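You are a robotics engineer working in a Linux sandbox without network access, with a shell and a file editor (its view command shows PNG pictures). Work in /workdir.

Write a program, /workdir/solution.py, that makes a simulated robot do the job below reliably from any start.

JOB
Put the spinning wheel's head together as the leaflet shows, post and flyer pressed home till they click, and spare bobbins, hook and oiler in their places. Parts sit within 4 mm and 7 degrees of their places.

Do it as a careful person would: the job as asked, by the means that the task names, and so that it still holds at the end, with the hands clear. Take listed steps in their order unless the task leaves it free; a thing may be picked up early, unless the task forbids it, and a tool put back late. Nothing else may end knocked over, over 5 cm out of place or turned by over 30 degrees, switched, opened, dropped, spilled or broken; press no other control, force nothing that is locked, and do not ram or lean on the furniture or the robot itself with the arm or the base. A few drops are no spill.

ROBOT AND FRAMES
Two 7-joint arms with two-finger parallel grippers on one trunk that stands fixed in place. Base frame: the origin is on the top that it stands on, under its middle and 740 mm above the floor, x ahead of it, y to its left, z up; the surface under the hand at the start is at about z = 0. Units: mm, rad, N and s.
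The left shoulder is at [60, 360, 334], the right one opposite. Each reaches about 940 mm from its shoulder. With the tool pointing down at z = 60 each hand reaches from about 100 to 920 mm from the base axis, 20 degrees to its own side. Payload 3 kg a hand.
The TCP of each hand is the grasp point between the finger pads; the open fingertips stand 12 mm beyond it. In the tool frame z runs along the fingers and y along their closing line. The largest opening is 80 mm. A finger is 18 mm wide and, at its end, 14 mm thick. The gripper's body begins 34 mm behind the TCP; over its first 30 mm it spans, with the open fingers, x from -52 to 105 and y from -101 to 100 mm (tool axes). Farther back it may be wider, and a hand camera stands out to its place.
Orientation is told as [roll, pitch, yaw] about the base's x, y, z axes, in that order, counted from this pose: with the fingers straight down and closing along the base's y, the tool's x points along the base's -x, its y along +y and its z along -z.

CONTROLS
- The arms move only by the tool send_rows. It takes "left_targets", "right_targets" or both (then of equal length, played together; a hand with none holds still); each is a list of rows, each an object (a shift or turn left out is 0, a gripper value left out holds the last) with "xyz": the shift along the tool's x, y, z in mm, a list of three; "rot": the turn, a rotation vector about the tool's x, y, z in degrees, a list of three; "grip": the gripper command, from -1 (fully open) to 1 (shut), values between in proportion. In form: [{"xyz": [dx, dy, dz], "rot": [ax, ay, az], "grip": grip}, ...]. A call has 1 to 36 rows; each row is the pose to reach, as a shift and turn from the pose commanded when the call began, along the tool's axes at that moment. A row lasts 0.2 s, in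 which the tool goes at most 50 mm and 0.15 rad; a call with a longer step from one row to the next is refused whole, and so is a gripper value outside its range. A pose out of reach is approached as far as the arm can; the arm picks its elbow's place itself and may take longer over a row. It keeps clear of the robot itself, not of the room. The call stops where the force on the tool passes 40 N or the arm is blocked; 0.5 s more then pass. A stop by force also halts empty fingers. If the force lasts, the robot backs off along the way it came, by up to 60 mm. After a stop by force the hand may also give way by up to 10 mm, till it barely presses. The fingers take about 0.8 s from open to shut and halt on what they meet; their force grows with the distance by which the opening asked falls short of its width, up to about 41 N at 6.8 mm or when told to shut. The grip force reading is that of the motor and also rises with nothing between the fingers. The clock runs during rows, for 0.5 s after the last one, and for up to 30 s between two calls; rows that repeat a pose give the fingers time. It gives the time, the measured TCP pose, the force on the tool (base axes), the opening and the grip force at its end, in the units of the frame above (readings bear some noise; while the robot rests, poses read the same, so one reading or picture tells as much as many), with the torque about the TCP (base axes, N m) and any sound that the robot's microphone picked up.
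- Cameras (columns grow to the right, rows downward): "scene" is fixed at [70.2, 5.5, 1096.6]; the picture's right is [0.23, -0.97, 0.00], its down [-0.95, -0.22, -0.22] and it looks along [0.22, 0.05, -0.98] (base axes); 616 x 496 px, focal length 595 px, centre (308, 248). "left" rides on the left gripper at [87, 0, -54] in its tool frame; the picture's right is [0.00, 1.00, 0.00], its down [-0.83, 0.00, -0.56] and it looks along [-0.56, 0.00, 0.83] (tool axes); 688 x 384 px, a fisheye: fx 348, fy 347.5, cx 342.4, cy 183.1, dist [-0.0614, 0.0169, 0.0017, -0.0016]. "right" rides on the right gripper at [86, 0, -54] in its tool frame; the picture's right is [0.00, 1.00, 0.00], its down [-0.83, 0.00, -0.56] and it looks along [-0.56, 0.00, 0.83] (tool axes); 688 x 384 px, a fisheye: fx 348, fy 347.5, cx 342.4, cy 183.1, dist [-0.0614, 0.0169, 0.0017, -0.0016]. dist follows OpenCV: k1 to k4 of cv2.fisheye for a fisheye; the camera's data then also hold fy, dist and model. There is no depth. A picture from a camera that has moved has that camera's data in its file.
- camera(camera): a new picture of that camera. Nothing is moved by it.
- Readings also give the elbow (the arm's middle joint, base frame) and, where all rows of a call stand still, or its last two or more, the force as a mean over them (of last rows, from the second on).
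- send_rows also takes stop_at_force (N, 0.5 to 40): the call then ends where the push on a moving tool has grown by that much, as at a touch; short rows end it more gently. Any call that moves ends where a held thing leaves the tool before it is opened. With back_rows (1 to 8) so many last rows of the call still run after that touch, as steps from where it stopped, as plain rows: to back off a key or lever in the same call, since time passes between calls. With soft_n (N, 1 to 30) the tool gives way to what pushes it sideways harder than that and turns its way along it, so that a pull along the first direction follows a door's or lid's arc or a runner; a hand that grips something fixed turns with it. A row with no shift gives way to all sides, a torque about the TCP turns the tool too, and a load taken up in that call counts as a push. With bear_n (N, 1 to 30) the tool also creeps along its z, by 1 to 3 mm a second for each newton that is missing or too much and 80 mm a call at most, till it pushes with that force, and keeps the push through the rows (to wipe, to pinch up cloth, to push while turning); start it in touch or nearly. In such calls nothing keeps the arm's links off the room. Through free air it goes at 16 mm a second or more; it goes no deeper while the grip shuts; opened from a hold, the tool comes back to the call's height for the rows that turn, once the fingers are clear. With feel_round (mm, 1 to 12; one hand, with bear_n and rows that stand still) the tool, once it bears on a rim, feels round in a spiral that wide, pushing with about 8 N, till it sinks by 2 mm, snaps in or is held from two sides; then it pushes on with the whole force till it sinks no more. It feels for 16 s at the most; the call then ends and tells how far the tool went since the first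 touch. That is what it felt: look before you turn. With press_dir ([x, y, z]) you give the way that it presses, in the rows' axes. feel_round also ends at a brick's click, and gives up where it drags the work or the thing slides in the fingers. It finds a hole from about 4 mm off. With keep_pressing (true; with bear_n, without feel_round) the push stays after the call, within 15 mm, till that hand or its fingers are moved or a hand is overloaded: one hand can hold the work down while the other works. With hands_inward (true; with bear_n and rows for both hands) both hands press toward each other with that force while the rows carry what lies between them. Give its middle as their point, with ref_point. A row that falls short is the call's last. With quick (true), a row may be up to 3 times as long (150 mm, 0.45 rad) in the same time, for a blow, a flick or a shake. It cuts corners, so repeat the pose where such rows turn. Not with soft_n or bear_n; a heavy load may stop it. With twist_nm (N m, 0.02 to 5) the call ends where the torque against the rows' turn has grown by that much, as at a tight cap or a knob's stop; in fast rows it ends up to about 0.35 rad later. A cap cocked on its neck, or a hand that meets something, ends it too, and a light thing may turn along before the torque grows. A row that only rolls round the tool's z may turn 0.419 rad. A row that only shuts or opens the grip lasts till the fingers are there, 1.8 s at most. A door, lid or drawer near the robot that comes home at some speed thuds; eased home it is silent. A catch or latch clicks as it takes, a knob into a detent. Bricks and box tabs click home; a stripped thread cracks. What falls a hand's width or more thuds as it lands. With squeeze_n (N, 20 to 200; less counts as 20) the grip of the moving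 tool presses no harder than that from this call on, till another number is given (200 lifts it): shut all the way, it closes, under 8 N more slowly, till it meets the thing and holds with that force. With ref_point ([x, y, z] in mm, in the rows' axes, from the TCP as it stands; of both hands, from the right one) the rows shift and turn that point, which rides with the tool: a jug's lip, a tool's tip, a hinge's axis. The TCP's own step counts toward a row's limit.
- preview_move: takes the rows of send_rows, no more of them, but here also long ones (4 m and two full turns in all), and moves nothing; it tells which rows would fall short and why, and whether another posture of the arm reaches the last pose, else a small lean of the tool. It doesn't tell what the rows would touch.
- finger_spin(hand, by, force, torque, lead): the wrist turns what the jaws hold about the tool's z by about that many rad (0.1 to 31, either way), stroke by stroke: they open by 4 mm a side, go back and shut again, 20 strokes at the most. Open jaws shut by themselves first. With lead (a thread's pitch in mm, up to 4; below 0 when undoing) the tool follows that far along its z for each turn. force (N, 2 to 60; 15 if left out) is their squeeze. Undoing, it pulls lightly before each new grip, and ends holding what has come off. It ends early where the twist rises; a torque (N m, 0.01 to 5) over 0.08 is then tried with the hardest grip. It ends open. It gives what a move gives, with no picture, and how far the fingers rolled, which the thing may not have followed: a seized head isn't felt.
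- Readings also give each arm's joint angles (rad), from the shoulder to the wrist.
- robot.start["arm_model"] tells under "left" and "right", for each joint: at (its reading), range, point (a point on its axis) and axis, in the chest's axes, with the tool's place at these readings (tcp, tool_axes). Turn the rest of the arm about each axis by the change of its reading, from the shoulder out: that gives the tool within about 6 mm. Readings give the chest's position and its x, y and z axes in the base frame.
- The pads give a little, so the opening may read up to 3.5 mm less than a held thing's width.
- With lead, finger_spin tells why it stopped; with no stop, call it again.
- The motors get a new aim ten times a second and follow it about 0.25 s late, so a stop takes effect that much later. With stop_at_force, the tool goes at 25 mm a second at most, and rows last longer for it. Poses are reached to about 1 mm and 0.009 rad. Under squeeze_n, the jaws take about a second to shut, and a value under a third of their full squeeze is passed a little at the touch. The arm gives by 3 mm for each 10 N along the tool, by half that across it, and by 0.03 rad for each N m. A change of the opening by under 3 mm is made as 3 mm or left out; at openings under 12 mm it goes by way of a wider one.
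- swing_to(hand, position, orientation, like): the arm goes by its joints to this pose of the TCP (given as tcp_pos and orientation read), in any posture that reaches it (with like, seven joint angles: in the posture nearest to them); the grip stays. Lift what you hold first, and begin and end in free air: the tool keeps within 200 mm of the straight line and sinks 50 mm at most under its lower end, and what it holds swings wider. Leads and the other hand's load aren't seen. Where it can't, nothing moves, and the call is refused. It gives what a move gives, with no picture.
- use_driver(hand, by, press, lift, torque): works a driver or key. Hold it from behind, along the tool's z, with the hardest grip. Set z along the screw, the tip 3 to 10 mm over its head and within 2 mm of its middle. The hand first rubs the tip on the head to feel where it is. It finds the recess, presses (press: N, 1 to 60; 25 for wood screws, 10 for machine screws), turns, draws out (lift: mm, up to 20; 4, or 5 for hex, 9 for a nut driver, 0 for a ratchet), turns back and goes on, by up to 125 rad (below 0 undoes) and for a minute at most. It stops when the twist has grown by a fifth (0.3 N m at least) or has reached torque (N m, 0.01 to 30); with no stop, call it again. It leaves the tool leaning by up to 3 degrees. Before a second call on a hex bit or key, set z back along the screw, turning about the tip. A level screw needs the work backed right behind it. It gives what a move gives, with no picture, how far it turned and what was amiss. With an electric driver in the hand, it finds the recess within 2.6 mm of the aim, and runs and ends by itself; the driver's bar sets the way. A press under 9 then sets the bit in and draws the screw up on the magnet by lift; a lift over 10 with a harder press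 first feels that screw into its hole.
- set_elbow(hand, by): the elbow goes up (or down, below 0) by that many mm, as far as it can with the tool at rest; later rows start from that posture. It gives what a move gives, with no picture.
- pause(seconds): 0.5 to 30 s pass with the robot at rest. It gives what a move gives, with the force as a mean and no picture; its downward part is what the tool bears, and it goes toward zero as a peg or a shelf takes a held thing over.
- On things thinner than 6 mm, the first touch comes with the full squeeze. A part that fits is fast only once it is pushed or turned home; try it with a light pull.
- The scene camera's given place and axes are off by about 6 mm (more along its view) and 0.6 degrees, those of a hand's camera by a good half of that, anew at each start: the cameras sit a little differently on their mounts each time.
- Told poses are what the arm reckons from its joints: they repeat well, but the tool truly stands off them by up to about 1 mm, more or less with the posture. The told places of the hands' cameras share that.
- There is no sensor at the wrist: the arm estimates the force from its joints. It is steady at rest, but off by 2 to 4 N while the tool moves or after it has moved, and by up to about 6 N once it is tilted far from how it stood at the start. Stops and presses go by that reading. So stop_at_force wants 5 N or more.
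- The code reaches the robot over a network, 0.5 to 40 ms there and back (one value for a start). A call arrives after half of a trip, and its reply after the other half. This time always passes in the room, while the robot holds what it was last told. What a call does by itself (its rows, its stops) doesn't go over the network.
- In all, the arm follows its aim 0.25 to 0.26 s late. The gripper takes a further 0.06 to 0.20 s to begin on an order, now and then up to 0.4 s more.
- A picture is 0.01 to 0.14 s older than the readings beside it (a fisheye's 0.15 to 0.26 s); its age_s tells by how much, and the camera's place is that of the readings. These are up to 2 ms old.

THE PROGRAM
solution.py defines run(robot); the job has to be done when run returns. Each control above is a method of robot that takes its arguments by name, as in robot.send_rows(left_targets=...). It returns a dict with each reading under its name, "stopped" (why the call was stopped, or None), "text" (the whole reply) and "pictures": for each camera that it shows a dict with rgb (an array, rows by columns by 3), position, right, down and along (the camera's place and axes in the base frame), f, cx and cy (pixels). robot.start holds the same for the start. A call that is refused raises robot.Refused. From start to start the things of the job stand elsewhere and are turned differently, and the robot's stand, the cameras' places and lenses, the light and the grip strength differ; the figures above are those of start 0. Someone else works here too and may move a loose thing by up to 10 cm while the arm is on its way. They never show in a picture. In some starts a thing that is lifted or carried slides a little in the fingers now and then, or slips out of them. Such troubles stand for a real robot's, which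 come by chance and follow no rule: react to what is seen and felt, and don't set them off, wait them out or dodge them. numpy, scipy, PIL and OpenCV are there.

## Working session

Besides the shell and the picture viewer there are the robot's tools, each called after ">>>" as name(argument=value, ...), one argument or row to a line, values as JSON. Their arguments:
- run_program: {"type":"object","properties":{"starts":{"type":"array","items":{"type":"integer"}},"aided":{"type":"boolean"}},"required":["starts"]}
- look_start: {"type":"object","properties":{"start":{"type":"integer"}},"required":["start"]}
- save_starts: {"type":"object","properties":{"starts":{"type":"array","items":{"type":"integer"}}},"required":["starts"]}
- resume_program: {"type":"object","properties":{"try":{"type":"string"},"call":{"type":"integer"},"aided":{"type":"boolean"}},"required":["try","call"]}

Start 0 reads:
clock: 0.0
left_tcp_pos: [602.8, 270.1, 331.1]
left_orientation: [0.0, 0.0, 0.0]
left_wrist_force: [0.0, 0.0, 0.0]
left_ft_torque: [0.0, 0.0, 0.0]
left_gripper_width: 80.1
left_grip_force: 0.0
left_joint angles: [0.073, 0.009, 0.093, 2.059, -0.002, 1.072, 0.164]
left_elbow: [144.1, 346.1, 648.9]
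right_tcp_pos: [522.1, -177.1, 317.0]
right_orientation: [0.0, 0.0, 0.0]
right_wrist_force: [0.0, 0.0, 0.0]
right_ft_torque: [0.0, 0.0, 0.0]
right_gripper_width: 80.1
right_grip_force: 0.0
right_joint angles: [0.279, -0.133, 0.094, 2.264, 0.014, 1.012, 0.365]
right_elbow: [96.2, -341.9, 657.9]
chest position: [0.0, -0.0, 334.0]
chest axes: [[1.0, 0.0, 0.0], [0.0, 1.0, 0.0], [0.0, 0.0, 1.0]]
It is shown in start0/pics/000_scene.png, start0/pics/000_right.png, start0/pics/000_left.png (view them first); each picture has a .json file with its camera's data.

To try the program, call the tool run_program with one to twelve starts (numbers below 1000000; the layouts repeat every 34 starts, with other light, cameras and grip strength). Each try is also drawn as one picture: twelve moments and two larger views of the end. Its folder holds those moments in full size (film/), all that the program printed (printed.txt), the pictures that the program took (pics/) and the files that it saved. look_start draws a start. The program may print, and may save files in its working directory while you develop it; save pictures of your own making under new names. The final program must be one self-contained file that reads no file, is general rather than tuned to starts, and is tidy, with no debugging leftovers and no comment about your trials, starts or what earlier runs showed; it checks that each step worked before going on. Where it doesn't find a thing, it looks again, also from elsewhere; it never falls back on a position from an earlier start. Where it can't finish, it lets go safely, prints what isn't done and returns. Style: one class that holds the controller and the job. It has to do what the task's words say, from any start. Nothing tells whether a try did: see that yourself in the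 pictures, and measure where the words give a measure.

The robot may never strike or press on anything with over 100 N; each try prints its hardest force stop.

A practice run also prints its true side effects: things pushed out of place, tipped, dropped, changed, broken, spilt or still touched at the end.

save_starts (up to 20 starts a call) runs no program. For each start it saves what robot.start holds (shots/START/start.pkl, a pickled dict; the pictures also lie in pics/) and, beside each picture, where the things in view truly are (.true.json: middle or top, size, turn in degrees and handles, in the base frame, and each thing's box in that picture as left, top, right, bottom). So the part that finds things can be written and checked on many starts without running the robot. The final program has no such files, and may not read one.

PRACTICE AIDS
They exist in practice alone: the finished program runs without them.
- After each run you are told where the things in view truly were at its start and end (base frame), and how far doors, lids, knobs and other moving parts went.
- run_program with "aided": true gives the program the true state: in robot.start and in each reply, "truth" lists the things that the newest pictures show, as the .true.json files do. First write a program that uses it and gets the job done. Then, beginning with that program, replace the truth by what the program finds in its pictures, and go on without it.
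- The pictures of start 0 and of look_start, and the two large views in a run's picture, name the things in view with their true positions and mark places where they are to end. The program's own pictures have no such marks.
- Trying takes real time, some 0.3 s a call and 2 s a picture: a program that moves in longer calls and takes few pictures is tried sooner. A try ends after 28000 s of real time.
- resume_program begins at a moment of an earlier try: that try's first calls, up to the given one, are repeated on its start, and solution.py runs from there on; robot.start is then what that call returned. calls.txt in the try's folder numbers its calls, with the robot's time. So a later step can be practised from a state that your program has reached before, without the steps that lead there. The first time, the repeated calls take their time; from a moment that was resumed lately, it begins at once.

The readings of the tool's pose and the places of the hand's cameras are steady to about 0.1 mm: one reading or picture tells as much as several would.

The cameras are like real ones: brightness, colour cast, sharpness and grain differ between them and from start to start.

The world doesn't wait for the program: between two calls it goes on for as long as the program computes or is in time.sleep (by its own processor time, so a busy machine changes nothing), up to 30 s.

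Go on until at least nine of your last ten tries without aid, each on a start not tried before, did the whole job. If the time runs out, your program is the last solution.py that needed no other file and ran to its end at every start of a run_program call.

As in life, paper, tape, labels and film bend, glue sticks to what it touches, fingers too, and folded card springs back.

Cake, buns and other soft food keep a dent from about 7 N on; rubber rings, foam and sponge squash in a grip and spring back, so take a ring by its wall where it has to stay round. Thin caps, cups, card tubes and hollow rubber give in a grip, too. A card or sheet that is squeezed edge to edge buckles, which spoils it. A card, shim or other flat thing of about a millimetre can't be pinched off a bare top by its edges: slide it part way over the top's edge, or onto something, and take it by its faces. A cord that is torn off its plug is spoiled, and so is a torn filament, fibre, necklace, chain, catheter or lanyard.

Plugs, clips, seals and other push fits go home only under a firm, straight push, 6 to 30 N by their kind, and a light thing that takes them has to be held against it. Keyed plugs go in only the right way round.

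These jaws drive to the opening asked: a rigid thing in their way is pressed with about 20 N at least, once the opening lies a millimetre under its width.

```bash
cd /workdir; ls -laR . | head -50; cat start0/pics/*.json; nproc; free -g; python3 -c "import cv2, scipy, numpy, sys; print(cv2.__version__, scipy.__version__, numpy.__version__, sys.version)"
```

```text
.:
total 16
drwxr-xr-x  4 agent agent 4096 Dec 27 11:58 .
drwxr-xr-x 22 root  root  4096 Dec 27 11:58 ..
drwxr-xr-x  2 agent agent 4096 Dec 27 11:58 pics
drwxr-xr-x  3 agent agent 4096 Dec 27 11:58 start0

./pics:
total 8
drwxr-xr-x 2 agent agent 4096 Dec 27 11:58 .
drwxr-xr-x 4 agent agent 4096 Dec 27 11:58 ..

./start0:
total 12
drwxr-xr-x 3 agent agent 4096 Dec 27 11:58 .
drwxr-xr-x 4 agent agent 4096 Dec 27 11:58 ..
drwxr-xr-x 2 agent agent 4096 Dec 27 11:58 pics

./start0/pics:
total 1184
drwxr-xr-x 2 agent agent   4096 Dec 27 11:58 .
drwxr-xr-x 3 agent agent   4096 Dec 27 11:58 ..
-rw-r--r-- 1 agent agent    270 Jan  1  1970 000_left.json
-rw-r--r-- 1 agent agent 388856 Jan  1  1970 000_left.png
-rw-r--r-- 1 agent agent    272 Jan  1  1970 000_right.json
-rw-r--r-- 1 agent agent 328426 Jan  1  1970 000_right.png
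-rw-r--r-- 1 agent agent    193 Jan  1  1970 000_scene.json
-rw-r--r-- 1 agent agent 469357 Jan  1  1970 000_scene.png
{"position": [515.8, 269.4, 385.0], "right": [0.001, 1.0, -0.0008], "down": [0.8267, -0.0003, 0.5627], "along": [0.5627, -0.0012, -0.8267], "f": 348.0, "cx": 342.4, "cy": 183.1, "fy": 347.5, "dist": [-0.0614, 0.0169, 0.0017, -0.0016], "model": "fisheye", "age_s": 0.178}{"position": [435.7, -176.4, 371.3], "right": [-0.0008, 1.0, -0.0016], "down": [0.8269, 0.0015, 0.5623], "along": [0.5623, -0.0009, -0.8269], "f": 348.0, "cx": 342.4, "cy": 183.1, "fy": 347.5, "dist": [-0.0614, 0.0169, 0.0017, -0.0016], "model": "fisheye", "age_s": 0.224}{"position": [70.2, 5.5, 1096.6], "right": [0.2252, -0.9743, 0.0], "down": [-0.9503, -0.2197, -0.2208], "along": [0.2151, 0.0497, -0.9753], "f": 594.6, "cx": 308.0, "cy": 248.0, "age_s": 0.082}2
               total        used        free      shared  buff/cache   available
Mem:               3           0           3           0           0           3
Swap:              0           0           0
4.12.0 1.16.1 2.3.5 3.13.15 (main, Aug  5 2026, 12:25:43) [GCC 15.3.0]
```

View /workdir/start0/pics/000_scene.png

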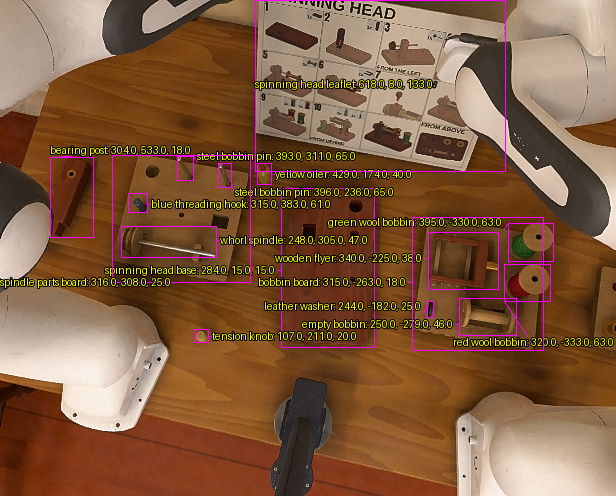

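View /workdir/start0/pics/000_right.png

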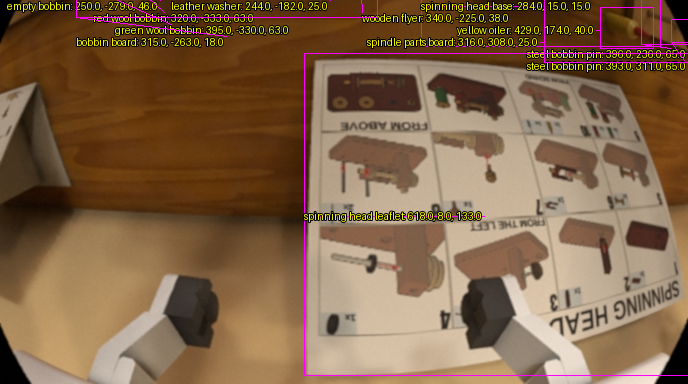

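View /workdir/start0/pics/000_left.png

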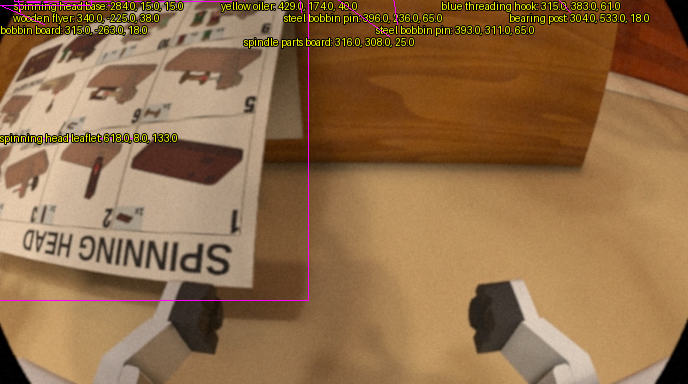

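>>> save_starts(
  starts=[0,1,2,3,4,5,6,7,8,9,10,11,12,13,14,15,16,17,18,19],
)

```text
shots/0: start.pkl, pics/000_scene.true.json, pics/000_right.true.json, pics/000_left.true.json
shots/1: start.pkl, pics/000_scene.true.json, pics/000_right.true.json, pics/000_left.true.json
shots/2: start.pkl, pics/000_scene.true.json, pics/000_right.true.json, pics/000_left.true.json
shots/3: start.pkl, pics/000_scene.true.json, pics/000_right.true.json, pics/000_left.true.json
shots/4: start.pkl, pics/000_scene.true.json, pics/000_right.true.json, pics/000_left.true.json
shots/5: start.pkl, pics/000_scene.true.json, pics/000_right.true.json, pics/000_left.true.json
shots/6: start.pkl, pics/000_scene.true.json, pics/000_right.true.json, pics/000_left.true.json
shots/7: start.pkl, pics/000_scene.true.json, pics/000_right.true.json, pics/000_left.true.json
shots/8: start.pkl, pics/000_scene.true.json, pics/000_right.true.json, pics/000_left.true.json
shots/9: start.pkl, pics/000_scene.true.json, pics/000_right.true.json, pics/000_left.true.json
shots/10: start.pkl, pics/000_scene.true.json, pics/000_right.true.json, pics/000_left.true.json
shots/11: start.pkl, pics/000_scene.true.json, pics/000_right.true.json, pics/000_left.true.json
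shots/12: start.pkl, pics/000_scene.true.json, pics/000_right.true.json, pics/000_left.true.json
shots/13: start.pkl, pics/000_scene.true.json, pics/000_right.true.json, pics/000_left.true.json
shots/14: start.pkl, pics/000_scene.true.json, pics/000_right.true.json, pics/000_left.true.json
shots/15: start.pkl, pics/000_scene.true.json, pics/000_right.true.json, pics/000_left.true.json
shots/16: start.pkl, pics/000_scene.true.json, pics/000_right.true.json, pics/000_left.true.json
shots/17: start.pkl, pics/000_scene.true.json, pics/000_right.true.json, pics/000_left.true.json
shots/18: start.pkl, pics/000_scene.true.json, pics/000_right.true.json, pics/000_left.true.json
shots/19: start.pkl, pics/000_scene.true.json, pics/000_right.true.json, pics/000_left.true.json
```

>>> look_start(
  start=1,
)

```text
clock: 0.0
left_tcp_pos: [585.4, 26.2, 350.8]
left_orientation: [0.0, -0.001, 0.0]
left_wrist_force: [0.0, 0.0, 0.0]
left_ft_torque: [0.0, 0.0, 0.0]
left_gripper_width: 80.0
left_grip_force: 0.1
left_joint angles: [0.487, 0.213, 0.087, 1.744, -0.021, 1.185, 0.579]
left_elbow: [187.0, 284.9, 625.0]
right_tcp_pos: [358.1, -452.5, 355.5]
right_orientation: [0.004, 0.002, -0.002]
right_wrist_force: [0.0, 0.0, 0.0]
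right_ft_torque: [0.0, 0.0, 0.0]
right_gripper_width: 80.0
right_grip_force: 0.1
right_joint angles: [-0.269, -0.784, -0.03, 2.702, -0.019, 1.225, -0.281]
right_elbow: [-98.8, -319.0, 615.9]
chest position: [-0.0, 0.0, 334.0]
chest axes: [[1.0, 0.0, 0.0], [0.0, 1.0, 0.0], [0.0, 0.0, 1.0]]
pictures: runs/002_start1/pics/000_scene.png, runs/002_start1/pics/000_right.png, runs/002_start1/pics/000_left.png
```

View /workdir/runs/002_start1/pics/000_scene.png

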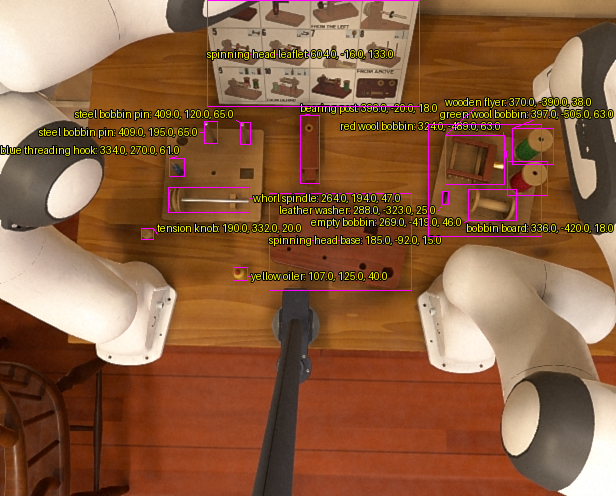

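```bash
cd /workdir; ls -R shots/0; cat shots/0/pics/000_scene.true.json; echo; cat shots/1/pics/000_scene.true.json; python3 -c "
import pickle
s=pickle.load(open('shots/0/start.pkl','rb'))
for k,v in s.items():
    if k=='pictures':
        for c,p in v.items(): print(c,{a:(b if a!='rgb' else b.shape) for a,b in p.items()})
    else: print(k, v)
"
```

```text
shots/0:
pics
start.pkl

shots/0/pics:
000_left.json
000_left.png
000_left.true.json
000_right.json
000_right.png
000_right.true.json
000_scene.json
000_scene.png
000_scene.true.json
{"time_s": 0.0, "things": [{"name": "spinning head base", "centre": [284.0, 15.0, 15.0], "size": [290.0, 160.0, 30.0], "yaw": -171.0, "tilt": 0, "foot_top_z": [0.0, 30.0], "box": [281, 188, 374, 347]}, {"name": "whorl spindle", "centre": [248.0, 305.0, 47.0], "size": [54.0, 54.0, 170.0], "yaw": -10.0, "tilt": 90, "foot_top_z": [20.0, 74.0], "box": [121, 226, 216, 257]}, {"name": "leather washer", "centre": [244.0, -182.0, 25.0], "size": [28.0, 28.0, 5.0], "yaw": -177.0, "tilt": 90, "foot_top_z": [10.0, 40.0], "box": [427, 301, 433, 317]}, {"name": "empty bobbin", "centre": [250.0, -279.0, 46.0], "size": [52.0, 52.0, 85.0], "yaw": -177.0, "tilt": 90, "foot_top_z": [18.0, 74.0], "box": [459, 298, 516, 335]}, {"name": "tension knob", "centre": [107.0, 211.0, 20.0], "size": [22.0, 22.0, 40.0], "yaw": 160.0, "tilt": 0, "foot_top_z": [0.0, 40.0], "box": [195, 329, 208, 342]}, {"name": "blue threading hook", "centre": [315.0, 383.0, 61.0], "size": [14.0, 14.0, 109.0], "yaw": -88.0, "tilt": 0, "foot_top_z": [6.0, 115.0], "box": [128, 193, 147, 212]}, {"name": "yellow oiler", "centre": [429.0, 174.0, 40.0], "size": [24.0, 24.0, 80.0], "yaw": -45.0, "tilt": 0, "foot_top_z": [0.0, 80.0], "box": [257, 163, 271, 184]}, {"name": "steel bobbin pin",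 "centre": [396.0, 236.0, 65.0], "size": [8.0, 8.0, 118.0], "yaw": -88.0, "tilt": 0, "foot_top_z": [6.0, 124.0], "box": [218, 163, 231, 187]}, {"name": "red wool bobbin", "centre": [320.0, -333.0, 63.0], "size": [52.0, 52.0, 85.0], "yaw": -87.0, "tilt": 0, "foot_top_z": [20.0, 105.0], "box": [504, 264, 550, 301]}, {"name": "steel bobbin pin", "centre": [393.0, 311.0, 65.0], "size": [8.0, 8.0, 118.0], "yaw": -88.0, "tilt": 0, "foot_top_z": [6.0, 124.0], "box": [177, 156, 193, 180]}, {"name": "green wool bobbin", "centre": [395.0, -330.0, 63.0], "size": [52.0, 52.0, 85.0], "yaw": -87.0, "tilt": 0, "foot_top_z": [20.0, 105.0], "box": [508, 223, 553, 261]}, {"name": "bearing post", "centre": [304.0, 533.0, 18.0], "size": [36.0, 40.0, 152.0], "yaw": 176.0, "tilt": 90, "foot_top_z": [0.0, 36.0], "box": [50, 157, 93, 237]}, {"name": "wooden flyer", "centre": [340.0, -225.0, 38.0], "size": [18.0, 95.0, 120.0], "yaw": 90.0, "tilt": 90, "foot_top_z": [29.0, 47.0], "box": [428, 232, 498, 289]}, {"name": "spinning head leaflet", "centre": [618.0, 8.0, 133.0], "size": [420.0, 193.0, 265.0], "yaw": -89.0, "tilt": 0, "foot_top_z": [0.0, 265.0], "box": [255, 0, 505, 171]}, {"name": "bobbin board", "centre": [315.0, -263.0, 18.0], "size": [220.0, 215.0, 36.0], "yaw": -87.0, "tilt": 0, "foot_top_z": [0.0, 36.0], "box": [412, 217, 543, 350]}, {"name": "spindle parts board", "centre": [316.0, 308.0, 25.0], "size": [220.0, 215.0, 50.0], "yaw": -88.0, "tilt": 0, "foot_top_z": [0.0, 50.0], "box": [112, 155, 250, 282]}]}
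{"time_s": 0.0, "things": [{"name": "spinning head base", "centre": [185.0, -92.0, 15.0], "size": [290.0, 160.0, 30.0], "yaw": 78.0, "tilt": 0, "foot_top_z": [0.0, 30.0], "box": [269, 193, 411, 290]}, {"name": "whorl spindle", "centre": [264.0, 194.0, 47.0], "size": [54.0, 54.0, 170.0], "yaw": -12.0, "tilt": 90, "foot_top_z": [20.0, 74.0], "box": [168, 187, 249, 212]}, {"name": "leather washer", "centre": [288.0, -323.0, 25.0], "size": [28.0, 28.0, 5.0], "yaw": 168.0, "tilt": 90, "foot_top_z": [10.0, 40.0], "box": [442, 191, 448, 204]}, {"name": "empty bobbin", "centre": [269.0, -419.0, 46.0], "size": [52.0, 52.0, 85.0], "yaw": 168.0, "tilt": 90, "foot_top_z": [18.0, 74.0], "box": [468, 189, 516, 220]}, {"name": "tension knob", "centre": [190.0, 332.0, 20.0], "size": [22.0, 22.0, 40.0], "yaw": -63.0, "tilt": 0, "foot_top_z": [0.0, 40.0], "box": [141, 228, 153, 239]}, {"name": "blue threading hook", "centre": [334.0, 270.0, 61.0], "size": [14.0, 14.0, 109.0], "yaw": -90.0, "tilt": 0, "foot_top_z": [6.0, 115.0], "box": [169, 158, 184, 176]}, {"name": "yellow oiler", "centre": [107.0, 125.0, 40.0], "size": [24.0, 24.0, 80.0], "yaw": 20.0, "tilt": 0, "foot_top_z": [0.0, 80.0], "box": [233, 267, 247, 280]}, {"name": "steel bobbin pin", "centre": [409.0, 120.0, 65.0], "size": [8.0, 8.0, 118.0], "yaw": -90.0, "tilt": 0, "foot_top_z": [6.0, 124.0], "box": [240, 122, 250, 144]}, {"name": "red wool bobbin", "centre": [324.0, -489.0, 63.0], "size": [52.0, 52.0, 85.0], "yaw": -102.0, "tilt": 0, "foot_top_z": [20.0, 105.0], "box": [507, 161, 547, 195]}, {"name": "steel bobbin pin", "centre": [409.0, 195.0, 65.0], "size": [8.0, 8.0, 118.0], "yaw": -90.0, "tilt": 0, "foot_top_z": [6.0, 124.0], "box": [204, 121, 217, 143]}, {"name": "green wool bobbin", "centre": [397.0, -505.0, 63.0],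 "size": [52.0, 52.0, 85.0], "yaw": -102.0, "tilt": 0, "foot_top_z": [20.0, 105.0], "box": [512, 128, 553, 164]}, {"name": "bearing post", "centre": [396.0, -20.0, 18.0], "size": [36.0, 40.0, 152.0], "yaw": -177.0, "tilt": 90, "foot_top_z": [0.0, 36.0], "box": [300, 115, 319, 183]}, {"name": "wooden flyer", "centre": [370.0, -390.0, 38.0], "size": [18.0, 95.0, 120.0], "yaw": 75.0, "tilt": 90, "foot_top_z": [29.0, 47.0], "box": [445, 135, 504, 184]}, {"name": "spinning head leaflet", "centre": [604.0, -16.0, 133.0], "size": [420.0, 193.0, 265.0], "yaw": -90.0, "tilt": 0, "foot_top_z": [0.0, 265.0], "box": [207, 0, 419, 106]}, {"name": "bobbin board", "centre": [336.0, -420.0, 18.0], "size": [220.0, 215.0, 36.0], "yaw": -102.0, "tilt": 0, "foot_top_z": [0.0, 36.0], "box": [428, 124, 541, 236]}, {"name": "red chime candle", "centre": [359.0, -660.0, 51.0], "size": [13.0, 13.0, 90.0], "yaw": -90.0, "tilt": 0, "foot_top_z": [6.0, 96.0]}]}stopped None
text clock: 0.0
left_tcp_pos: [602.8, 270.1, 331.1]
left_orientation: [0.0, 0.0, 0.0]
left_wrist_force: [0.0, 0.0, 0.0]
left_ft_torque: [0.0, 0.0, 0.0]
left_gripper_width: 80.1
left_grip_force: 0.0
left_joint angles: [0.073, 0.009, 0.093, 2.059, -0.002, 1.072, 0.164]
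left_elbow: [144.1, 346.1, 648.9]
right_tcp_pos: [522.1, -177.1, 317.0]
right_orientation: [0.0, 0.0, 0.0]
right_wrist_force: [0.0, 0.0, 0.0]
right_ft_torque: [0.0, 0.0, 0.0]
right_gripper_width: 80.1
right_grip_force: 0.0
right_joint angles: [0.279, -0.133, 0.094, 2.264, 0.014, 1.012, 0.365]
right_elbow: [96.2, -341.9, 657.9]
chest position: [0.0, -0.0, 334.0]
chest axes: [[1.0, 0.0, 0.0], [0.0, 1.0, 0.0], [0.0, 0.0, 1.0]]
clock 0.0
left_tcp_pos [602.8, 270.1, 331.1]
left_orientation [0.0, 0.0, 0.0]
left_wrist_force [0.0, 0.0, 0.0]
left_ft_torque [0.0, 0.0, 0.0]
left_gripper_width 80.1
left_grip_force 0.0
left_joint angles [0.073, 0.009, 0.093, 2.059, -0.002, 1.072, 0.164]
left_elbow [144.1, 346.1, 648.9]
right_tcp_pos [522.1, -177.1, 317.0]
right_orientation [0.0, 0.0, 0.0]
right_wrist_force [0.0, 0.0, 0.0]
right_ft_torque [0.0, 0.0, 0.0]
right_gripper_width 80.1
right_grip_force 0.0
right_joint angles [0.279, -0.133, 0.094, 2.264, 0.014, 1.012, 0.365]
right_elbow [96.2, -341.9, 657.9]
chest position [0.0, -0.0, 334.0]
chest axes [[1.0, 0.0, 0.0], [0.0, 1.0, 0.0], [0.0, 0.0, 1.0]]
scene {'position': array([  70.2,    5.5, 1096.6]), 'right': array([ 0.2252, -0.9743,  0.    ]), 'down': array([-0.9503, -0.2197, -0.2208]), 'along': array([ 0.2151,  0.0497, -0.9753]), 'f': 594.6, 'cx': 308.0, 'cy': 248.0, 'age_s': 0.082, 'rgb': (496, 616, 3)}
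right {'position': array([ 435.7, -176.4,  371.3]), 'right': array([-8.0e-04,  1.0e+00, -1.6e-03]), 'down': array([0.8269, 0.0015, 0.5623]), 'along': array([ 0.5623, -0.0009, -0.8269]), 'f': 348.0, 'cx': 342.4, 'cy': 183.1, 'fy': 347.5, 'dist': array([-0.0614,  0.0169,  0.0017, -0.0016]), 'model': 'fisheye', 'age_s': 0.224, 'rgb': (384, 688, 3)}
left {'position': array([515.8, 269.4, 385. ]), 'right': array([ 1.e-03,  1.e+00, -8.e-04]), 'down': array([ 8.267e-01, -3.000e-04,  5.627e-01]), 'along': array([ 0.5627, -0.0012, -0.8267]), 'f': 348.0, 'cx': 342.4, 'cy': 183.1, 'fy': 347.5, 'dist': array([-0.0614,  0.0169,  0.0017, -0.0016]), 'model': 'fisheye', 'age_s': 0.178, 'rgb': (384, 688, 3)}
arm_model {'left': {'at': [0.07278, 0.00925, 0.09163, 2.06019, -0.00122, 1.07233, 0.16458], 'range': [[-2.86234, 2.86234], [-1.72788, 1.72788], [-2.86234, 2.86234], [0.10472, 3.03687], [-2.86234, 2.86234], [-0.57596, 3.12414], [-3.64774, 2.07694]], 'point': [[60.0, 360.0, 0.0], [60.0, 360.0, 0.0], [62.9, 359.8, 316.0], [144.3, 346.3, 315.3], [515.9, 284.5, 204.1], [515.9, 284.5, 204.1], [602.7, 270.0, 97.1]], 'axis': [[0.0, 0.0, -1.0], [0.0727, 0.9974, 0.0], [-0.0092, 0.0007, -1.0], [0.1638, 0.9865, -0.0008], [-0.8664, 0.1442, 0.4781], [0.1643, 0.9864, 0.0002], [0.0001, -0.0002, 1.0]], 'slides': [False, False, False, False, False, False, False], 'tcp': [602.7, 270.1, -2.9], 'tool_axes': [[-1.0, 0.0006, 0.0001], [0.0006, 1.0, 0.0002], [-0.0001, 0.0002, -1.0]]}, 'right': {'at': [0.27995, -0.13299, 0.09442, 2.26299, 0.01396, 1.01194, 0.36512], 'range': [[-2.86234, 2.86234], [-1.72788, 1.72788], [-2.86234, 2.86234], [0.10472, 3.03687], [-2.86234, 2.86234], [-0.57596, 3.12414], [-3.64774, 2.07694]], 'point': [[60.0, -360.0, 0.0], [60.0, -360.0, 0.0], [19.7, -371.6, 313.2], [95.8, -341.6,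 324.1], [440.2, -208.5, 190.2], [440.2, -208.5, 190.2], [522.3, -177.1, 83.1]], 'axis': [[0.0, 0.0, 1.0], [-0.2763, 0.9611, 0.0], [-0.1275, -0.0367, 0.9912], [-0.3648, 0.931, -0.0125], [0.7914, 0.303, -0.5309], [-0.3579, 0.9338, -0.0006], [-0.0005, -0.0009, -1.0]], 'slides': [False, False, False, False, False, False, False], 'tcp': [522.2, -177.2, -16.9], 'tool_axes': [[-1.0, -0.0008, 0.0005], [-0.0008, 1.0, -0.0009], [-0.0005, -0.0009, -1.0]]}}
```

>>> save_starts(
  starts=[20,21,22,23,24,25,26,27,28,29,30,31,32,33],
)

```text
shots/20: start.pkl, pics/000_scene.true.json, pics/000_right.true.json, pics/000_left.true.json
shots/21: start.pkl, pics/000_scene.true.json, pics/000_right.true.json, pics/000_left.true.json
shots/22: start.pkl, pics/000_scene.true.json, pics/000_right.true.json, pics/000_left.true.json
shots/23: start.pkl, pics/000_scene.true.json, pics/000_right.true.json, pics/000_left.true.json
shots/24: start.pkl, pics/000_scene.true.json, pics/000_right.true.json, pics/000_left.true.json
shots/25: start.pkl, pics/000_scene.true.json, pics/000_right.true.json, pics/000_left.true.json
shots/26: start.pkl, pics/000_scene.true.json, pics/000_right.true.json, pics/000_left.true.json
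shots/27: start.pkl, pics/000_scene.true.json, pics/000_right.true.json, pics/000_left.true.json
shots/28: start.pkl, pics/000_scene.true.json, pics/000_right.true.json, pics/000_left.true.json
shots/29: start.pkl, pics/000_scene.true.json, pics/000_right.true.json, pics/000_left.true.json
shots/30: start.pkl, pics/000_scene.true.json, pics/000_right.true.json, pics/000_left.true.json
shots/31: start.pkl, pics/000_scene.true.json, pics/000_right.true.json, pics/000_left.true.json
shots/32: start.pkl, pics/000_scene.true.json, pics/000_right.true.json, pics/000_left.true.json
shots/33: start.pkl, pics/000_scene.true.json, pics/000_right.true.json, pics/000_left.true.json
```

```bash
cd /workdir; mkdir -p my; cat > my/mont.py <<'E'
import pickle, numpy as np
from PIL import Image, ImageDraw
for g in range(6):
    W=Image.new('RGB',(616*3,496*2))
    for i in range(6):
        n=g*6+i
        if n>33: break
        s=pickle.load(open(f'shots/{n}/start.pkl','rb'))
        im=Image.fromarray(s['pictures']['scene']['rgb']); ImageDraw.Draw(im).text((5,5),str(n),fill=(0,255,0))
        W.paste(im,(616*(i%3),496*(i//3)))
    W.save(f'my/m{g}.png')
E
python3 my/mont.py
cat > my/tab.py <<'E'
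import json,pickle
for n in range(34):
    th={}
    for c in ['scene','left','right']:
        for t in json.load(open(f'shots/{n}/pics/000_{c}.true.json'))['things']:
            k=(t['name'],tuple(t['centre'])); th[k]=t
    s=pickle.load(open(f'shots/{n}/start.pkl','rb'))
    def f(nm):
        r=[t for t in th.values() if t['name']==nm]
        return ' '.join('(%d,%d,%d)'%(t['centre'][0],t['centre'][1],t['yaw']) for t in r) or '-'
    print(n,'base',f('spinning head base'),'sb',f('spindle parts board'),'bb',f('bobbin board'),'post',f('bearing post'),'knob',f('tension knob'),'oil',f('yellow oiler'),'leaf',f('spinning head leaflet'), 'cam',s['pictures']['scene']['position'].round())
E
python3 my/tab.py
```

```text
0 base (284,15,-171) sb (316,308,-88) bb (315,-263,-87) post (304,533,176) knob (107,211,160) oil (429,174,-45) leaf (618,8,-89) cam [  70.    6. 1097.]
1 base (185,-92,78) sb - bb (336,-420,-102) post (396,-20,-177) knob (190,332,-63) oil (107,125,20) leaf (604,-16,-90) cam [  22.  -26. 1082.]
2 base (337,36,-94) sb (341,369,-99) bb (283,-287,-80) post (133,52,63) knob (123,226,0) oil (460,85,178) leaf (608,58,-92) cam [  23.  -47. 1053.]
3 base (333,-14,-94) sb (331,295,-90) bb (336,-311,-100) post (119,-12,92) knob (440,166,-15) oil (539,392,45) leaf (608,-53,-98) cam [  26. -126. 1079.]
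4 base (307,447,-84) sb (331,739,-87) bb - post (428,933,-164) knob (435,592,74) oil (171,704,43) leaf - cam [ 95. -85. 970.]
5 base (281,-82,179) sb - bb (336,-481,-92) post (358,-283,-16) knob (232,294,-43) oil (482,224,175) leaf (557,-133,-91) cam [  -0. -147. 1068.]
6 base (309,448,109) sb - bb (333,113,-105) post (298,943,-154) knob (124,640,154) oil (174,819,-156) leaf - cam [  39.  715. 1143.]
7 base (288,-52,-111) sb - bb (329,-376,-77) post (312,426,-8) knob (506,210,104) oil (82,143,-169) leaf (622,-57,-90) cam [  45.    8. 1190.]
8 base (248,240,-85) sb (331,522,-91) bb - post (601,565,-99) knob - oil (359,694,-83) leaf - cam [ -30.   -9. 1213.]
9 base (302,-226,-2) sb - bb (344,-477,-88) post (537,142,-64) knob (155,-86,-18) oil (473,87,156) leaf (628,-123,-90) cam [  -7. -130. 1030.]
10 base (228,10,-103) sb (331,295,-90) bb - post (422,76,119) knob (466,455,55) oil (514,378,-72) leaf (612,-115,-91) cam [ 31. 745. 730.]
11 base (302,131,22) sb (328,439,-90) bb - post (466,560,-99) knob (183,415,174) oil (484,323,38) leaf (607,71,-88) cam [  84.  -82. 1089.]
12 base (276,253,-80) sb - bb (263,-41,-85) post (195,709,14) knob (204,506,-176) oil (116,639,63) leaf (589,224,-85) cam [-764. 1135.  424.]
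13 base (256,-108,-83) sb (253,240,-76) bb (326,-424,-90) post (394,-18,-91) knob (418,104,-63) oil (516,210,17) leaf (557,-112,-91) cam [  38.   -8. 1035.]
14 base (265,-90,-22) sb (331,245,-90) bb (345,-379,-102) post (155,129,160) knob (303,447,124) oil (507,372,-102) leaf (599,-175,-88) cam [  -2.  -36. 1085.]
15 base (296,109,-178) sb (314,478,-80) bb (236,-146,-67) post (196,261,55) knob (388,307,-32) oil (509,406,106) leaf (573,124,-88) cam [ -51.  -11. 1041.]
16 base (243,-45,124) sb (320,250,-91) bb (337,-378,-63) post (507,407,-58) knob (419,-117,173) oil (360,393,-175) leaf (610,-62,-86) cam [ -79.   13. 1132.]
17 base (307,-151,-85) sb - bb (269,-444,-99) post (123,-139,76) knob (429,0,155) oil (474,210,130) leaf (605,-252,-95) cam [ -10.   92. 1040.]
18 base (296,240,-77) sb (315,534,-92) bb - post (528,563,97) knob - oil (434,709,23) leaf (587,204,-91) cam [ -12.  -13. 1067.]
19 base (305,236,-88) sb (360,550,-87) bb - post (128,596,88) knob (459,407,88) oil (425,328,-77) leaf (556,112,-89) cam [  42.  -15. 1049.]
20 base (302,247,-88) sb (254,589,-117) bb (355,-70,-89) post (459,330,73) knob (587,517,76) oil (431,493,24) leaf (630,225,-88) cam [ 122.  -32. 1034.]
21 base (229,105,1) sb (315,331,-88) bb - post (212,489,-8) knob (451,82,87) oil (278,505,35) leaf (598,12,-85) cam [  -7.   52. 1073.]
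22 base (317,-149,91) sb - bb (365,-473,-91) post (141,-118,46) knob (471,253,94) oil (132,204,-15) leaf (597,-194,-91) cam [-1.220e+02  1.000e+00  1.076e+03]
23 base (308,-71,170) sb - bb (295,-350,-96) post (393,114,6) knob (285,95,76) oil (505,127,5) leaf (605,-151,-91) cam [  39.   40. 1036.]
24 base (247,-37,-175) sb (351,221,-91) bb (340,-290,-109) post (90,179,-39) knob (347,423,6) oil (193,304,41) leaf (626,-67,-89) cam [ -13.  -19. 1041.]
25 base (255,-109,8) sb - bb (329,-357,-97) post (262,54,-21) knob (223,432,139) oil (63,193,-179) leaf (599,-173,-92) cam [-146. -142. 1103.]
26 base (297,338,176) sb (331,645,-90) bb - post (92,528,60) knob (529,728,-110) oil (459,499,-41) leaf (611,426,-90) cam [-196. -559. 1327.]
27 base (229,-91,17) sb - bb (351,-352,-84) post (78,158,96) knob (582,168,101) oil (330,123,102) leaf (605,-98,-85) cam [ -30.   -0. 1022.]
28 base (313,240,-18) sb (270,532,-90) bb (319,-77,-90) post (191,725,155) knob (357,701,-39) oil (309,737,152) leaf (607,335,-90) cam [ -32.  364. 1084.]
29 base (217,-48,51) sb - bb (336,-371,-75) post (522,205,-67) knob (377,435,52) oil (166,242,-174) leaf (613,-134,-89) cam [  52.  -76. 1118.]
30 base (250,-137,24) sb - bb (312,-411,-82) post (486,128,-102) knob (150,76,-175) oil (563,163,30) leaf (588,-197,-79) cam [ -33. -104. 1047.]
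31 base (265,165,-3) sb (325,390,-91) bb - post (535,553,-61) knob (229,550,-84) oil (533,376,-9) leaf (611,77,-92) cam [  18.  -97. 1148.]
32 base (257,48,-162) sb (323,314,-88) bb (272,-288,-61) post (374,492,-169) knob (527,372,-141) oil - leaf (617,-1,-87) cam [ 110. -702.  741.]
33 base (227,53,-35) sb (346,336,-88) bb (354,-234,-85) post (425,515,-32) knob (443,124,-180) oil (427,81,102) leaf (634,102,-89) cam [ -20.   77. 1093.]
```

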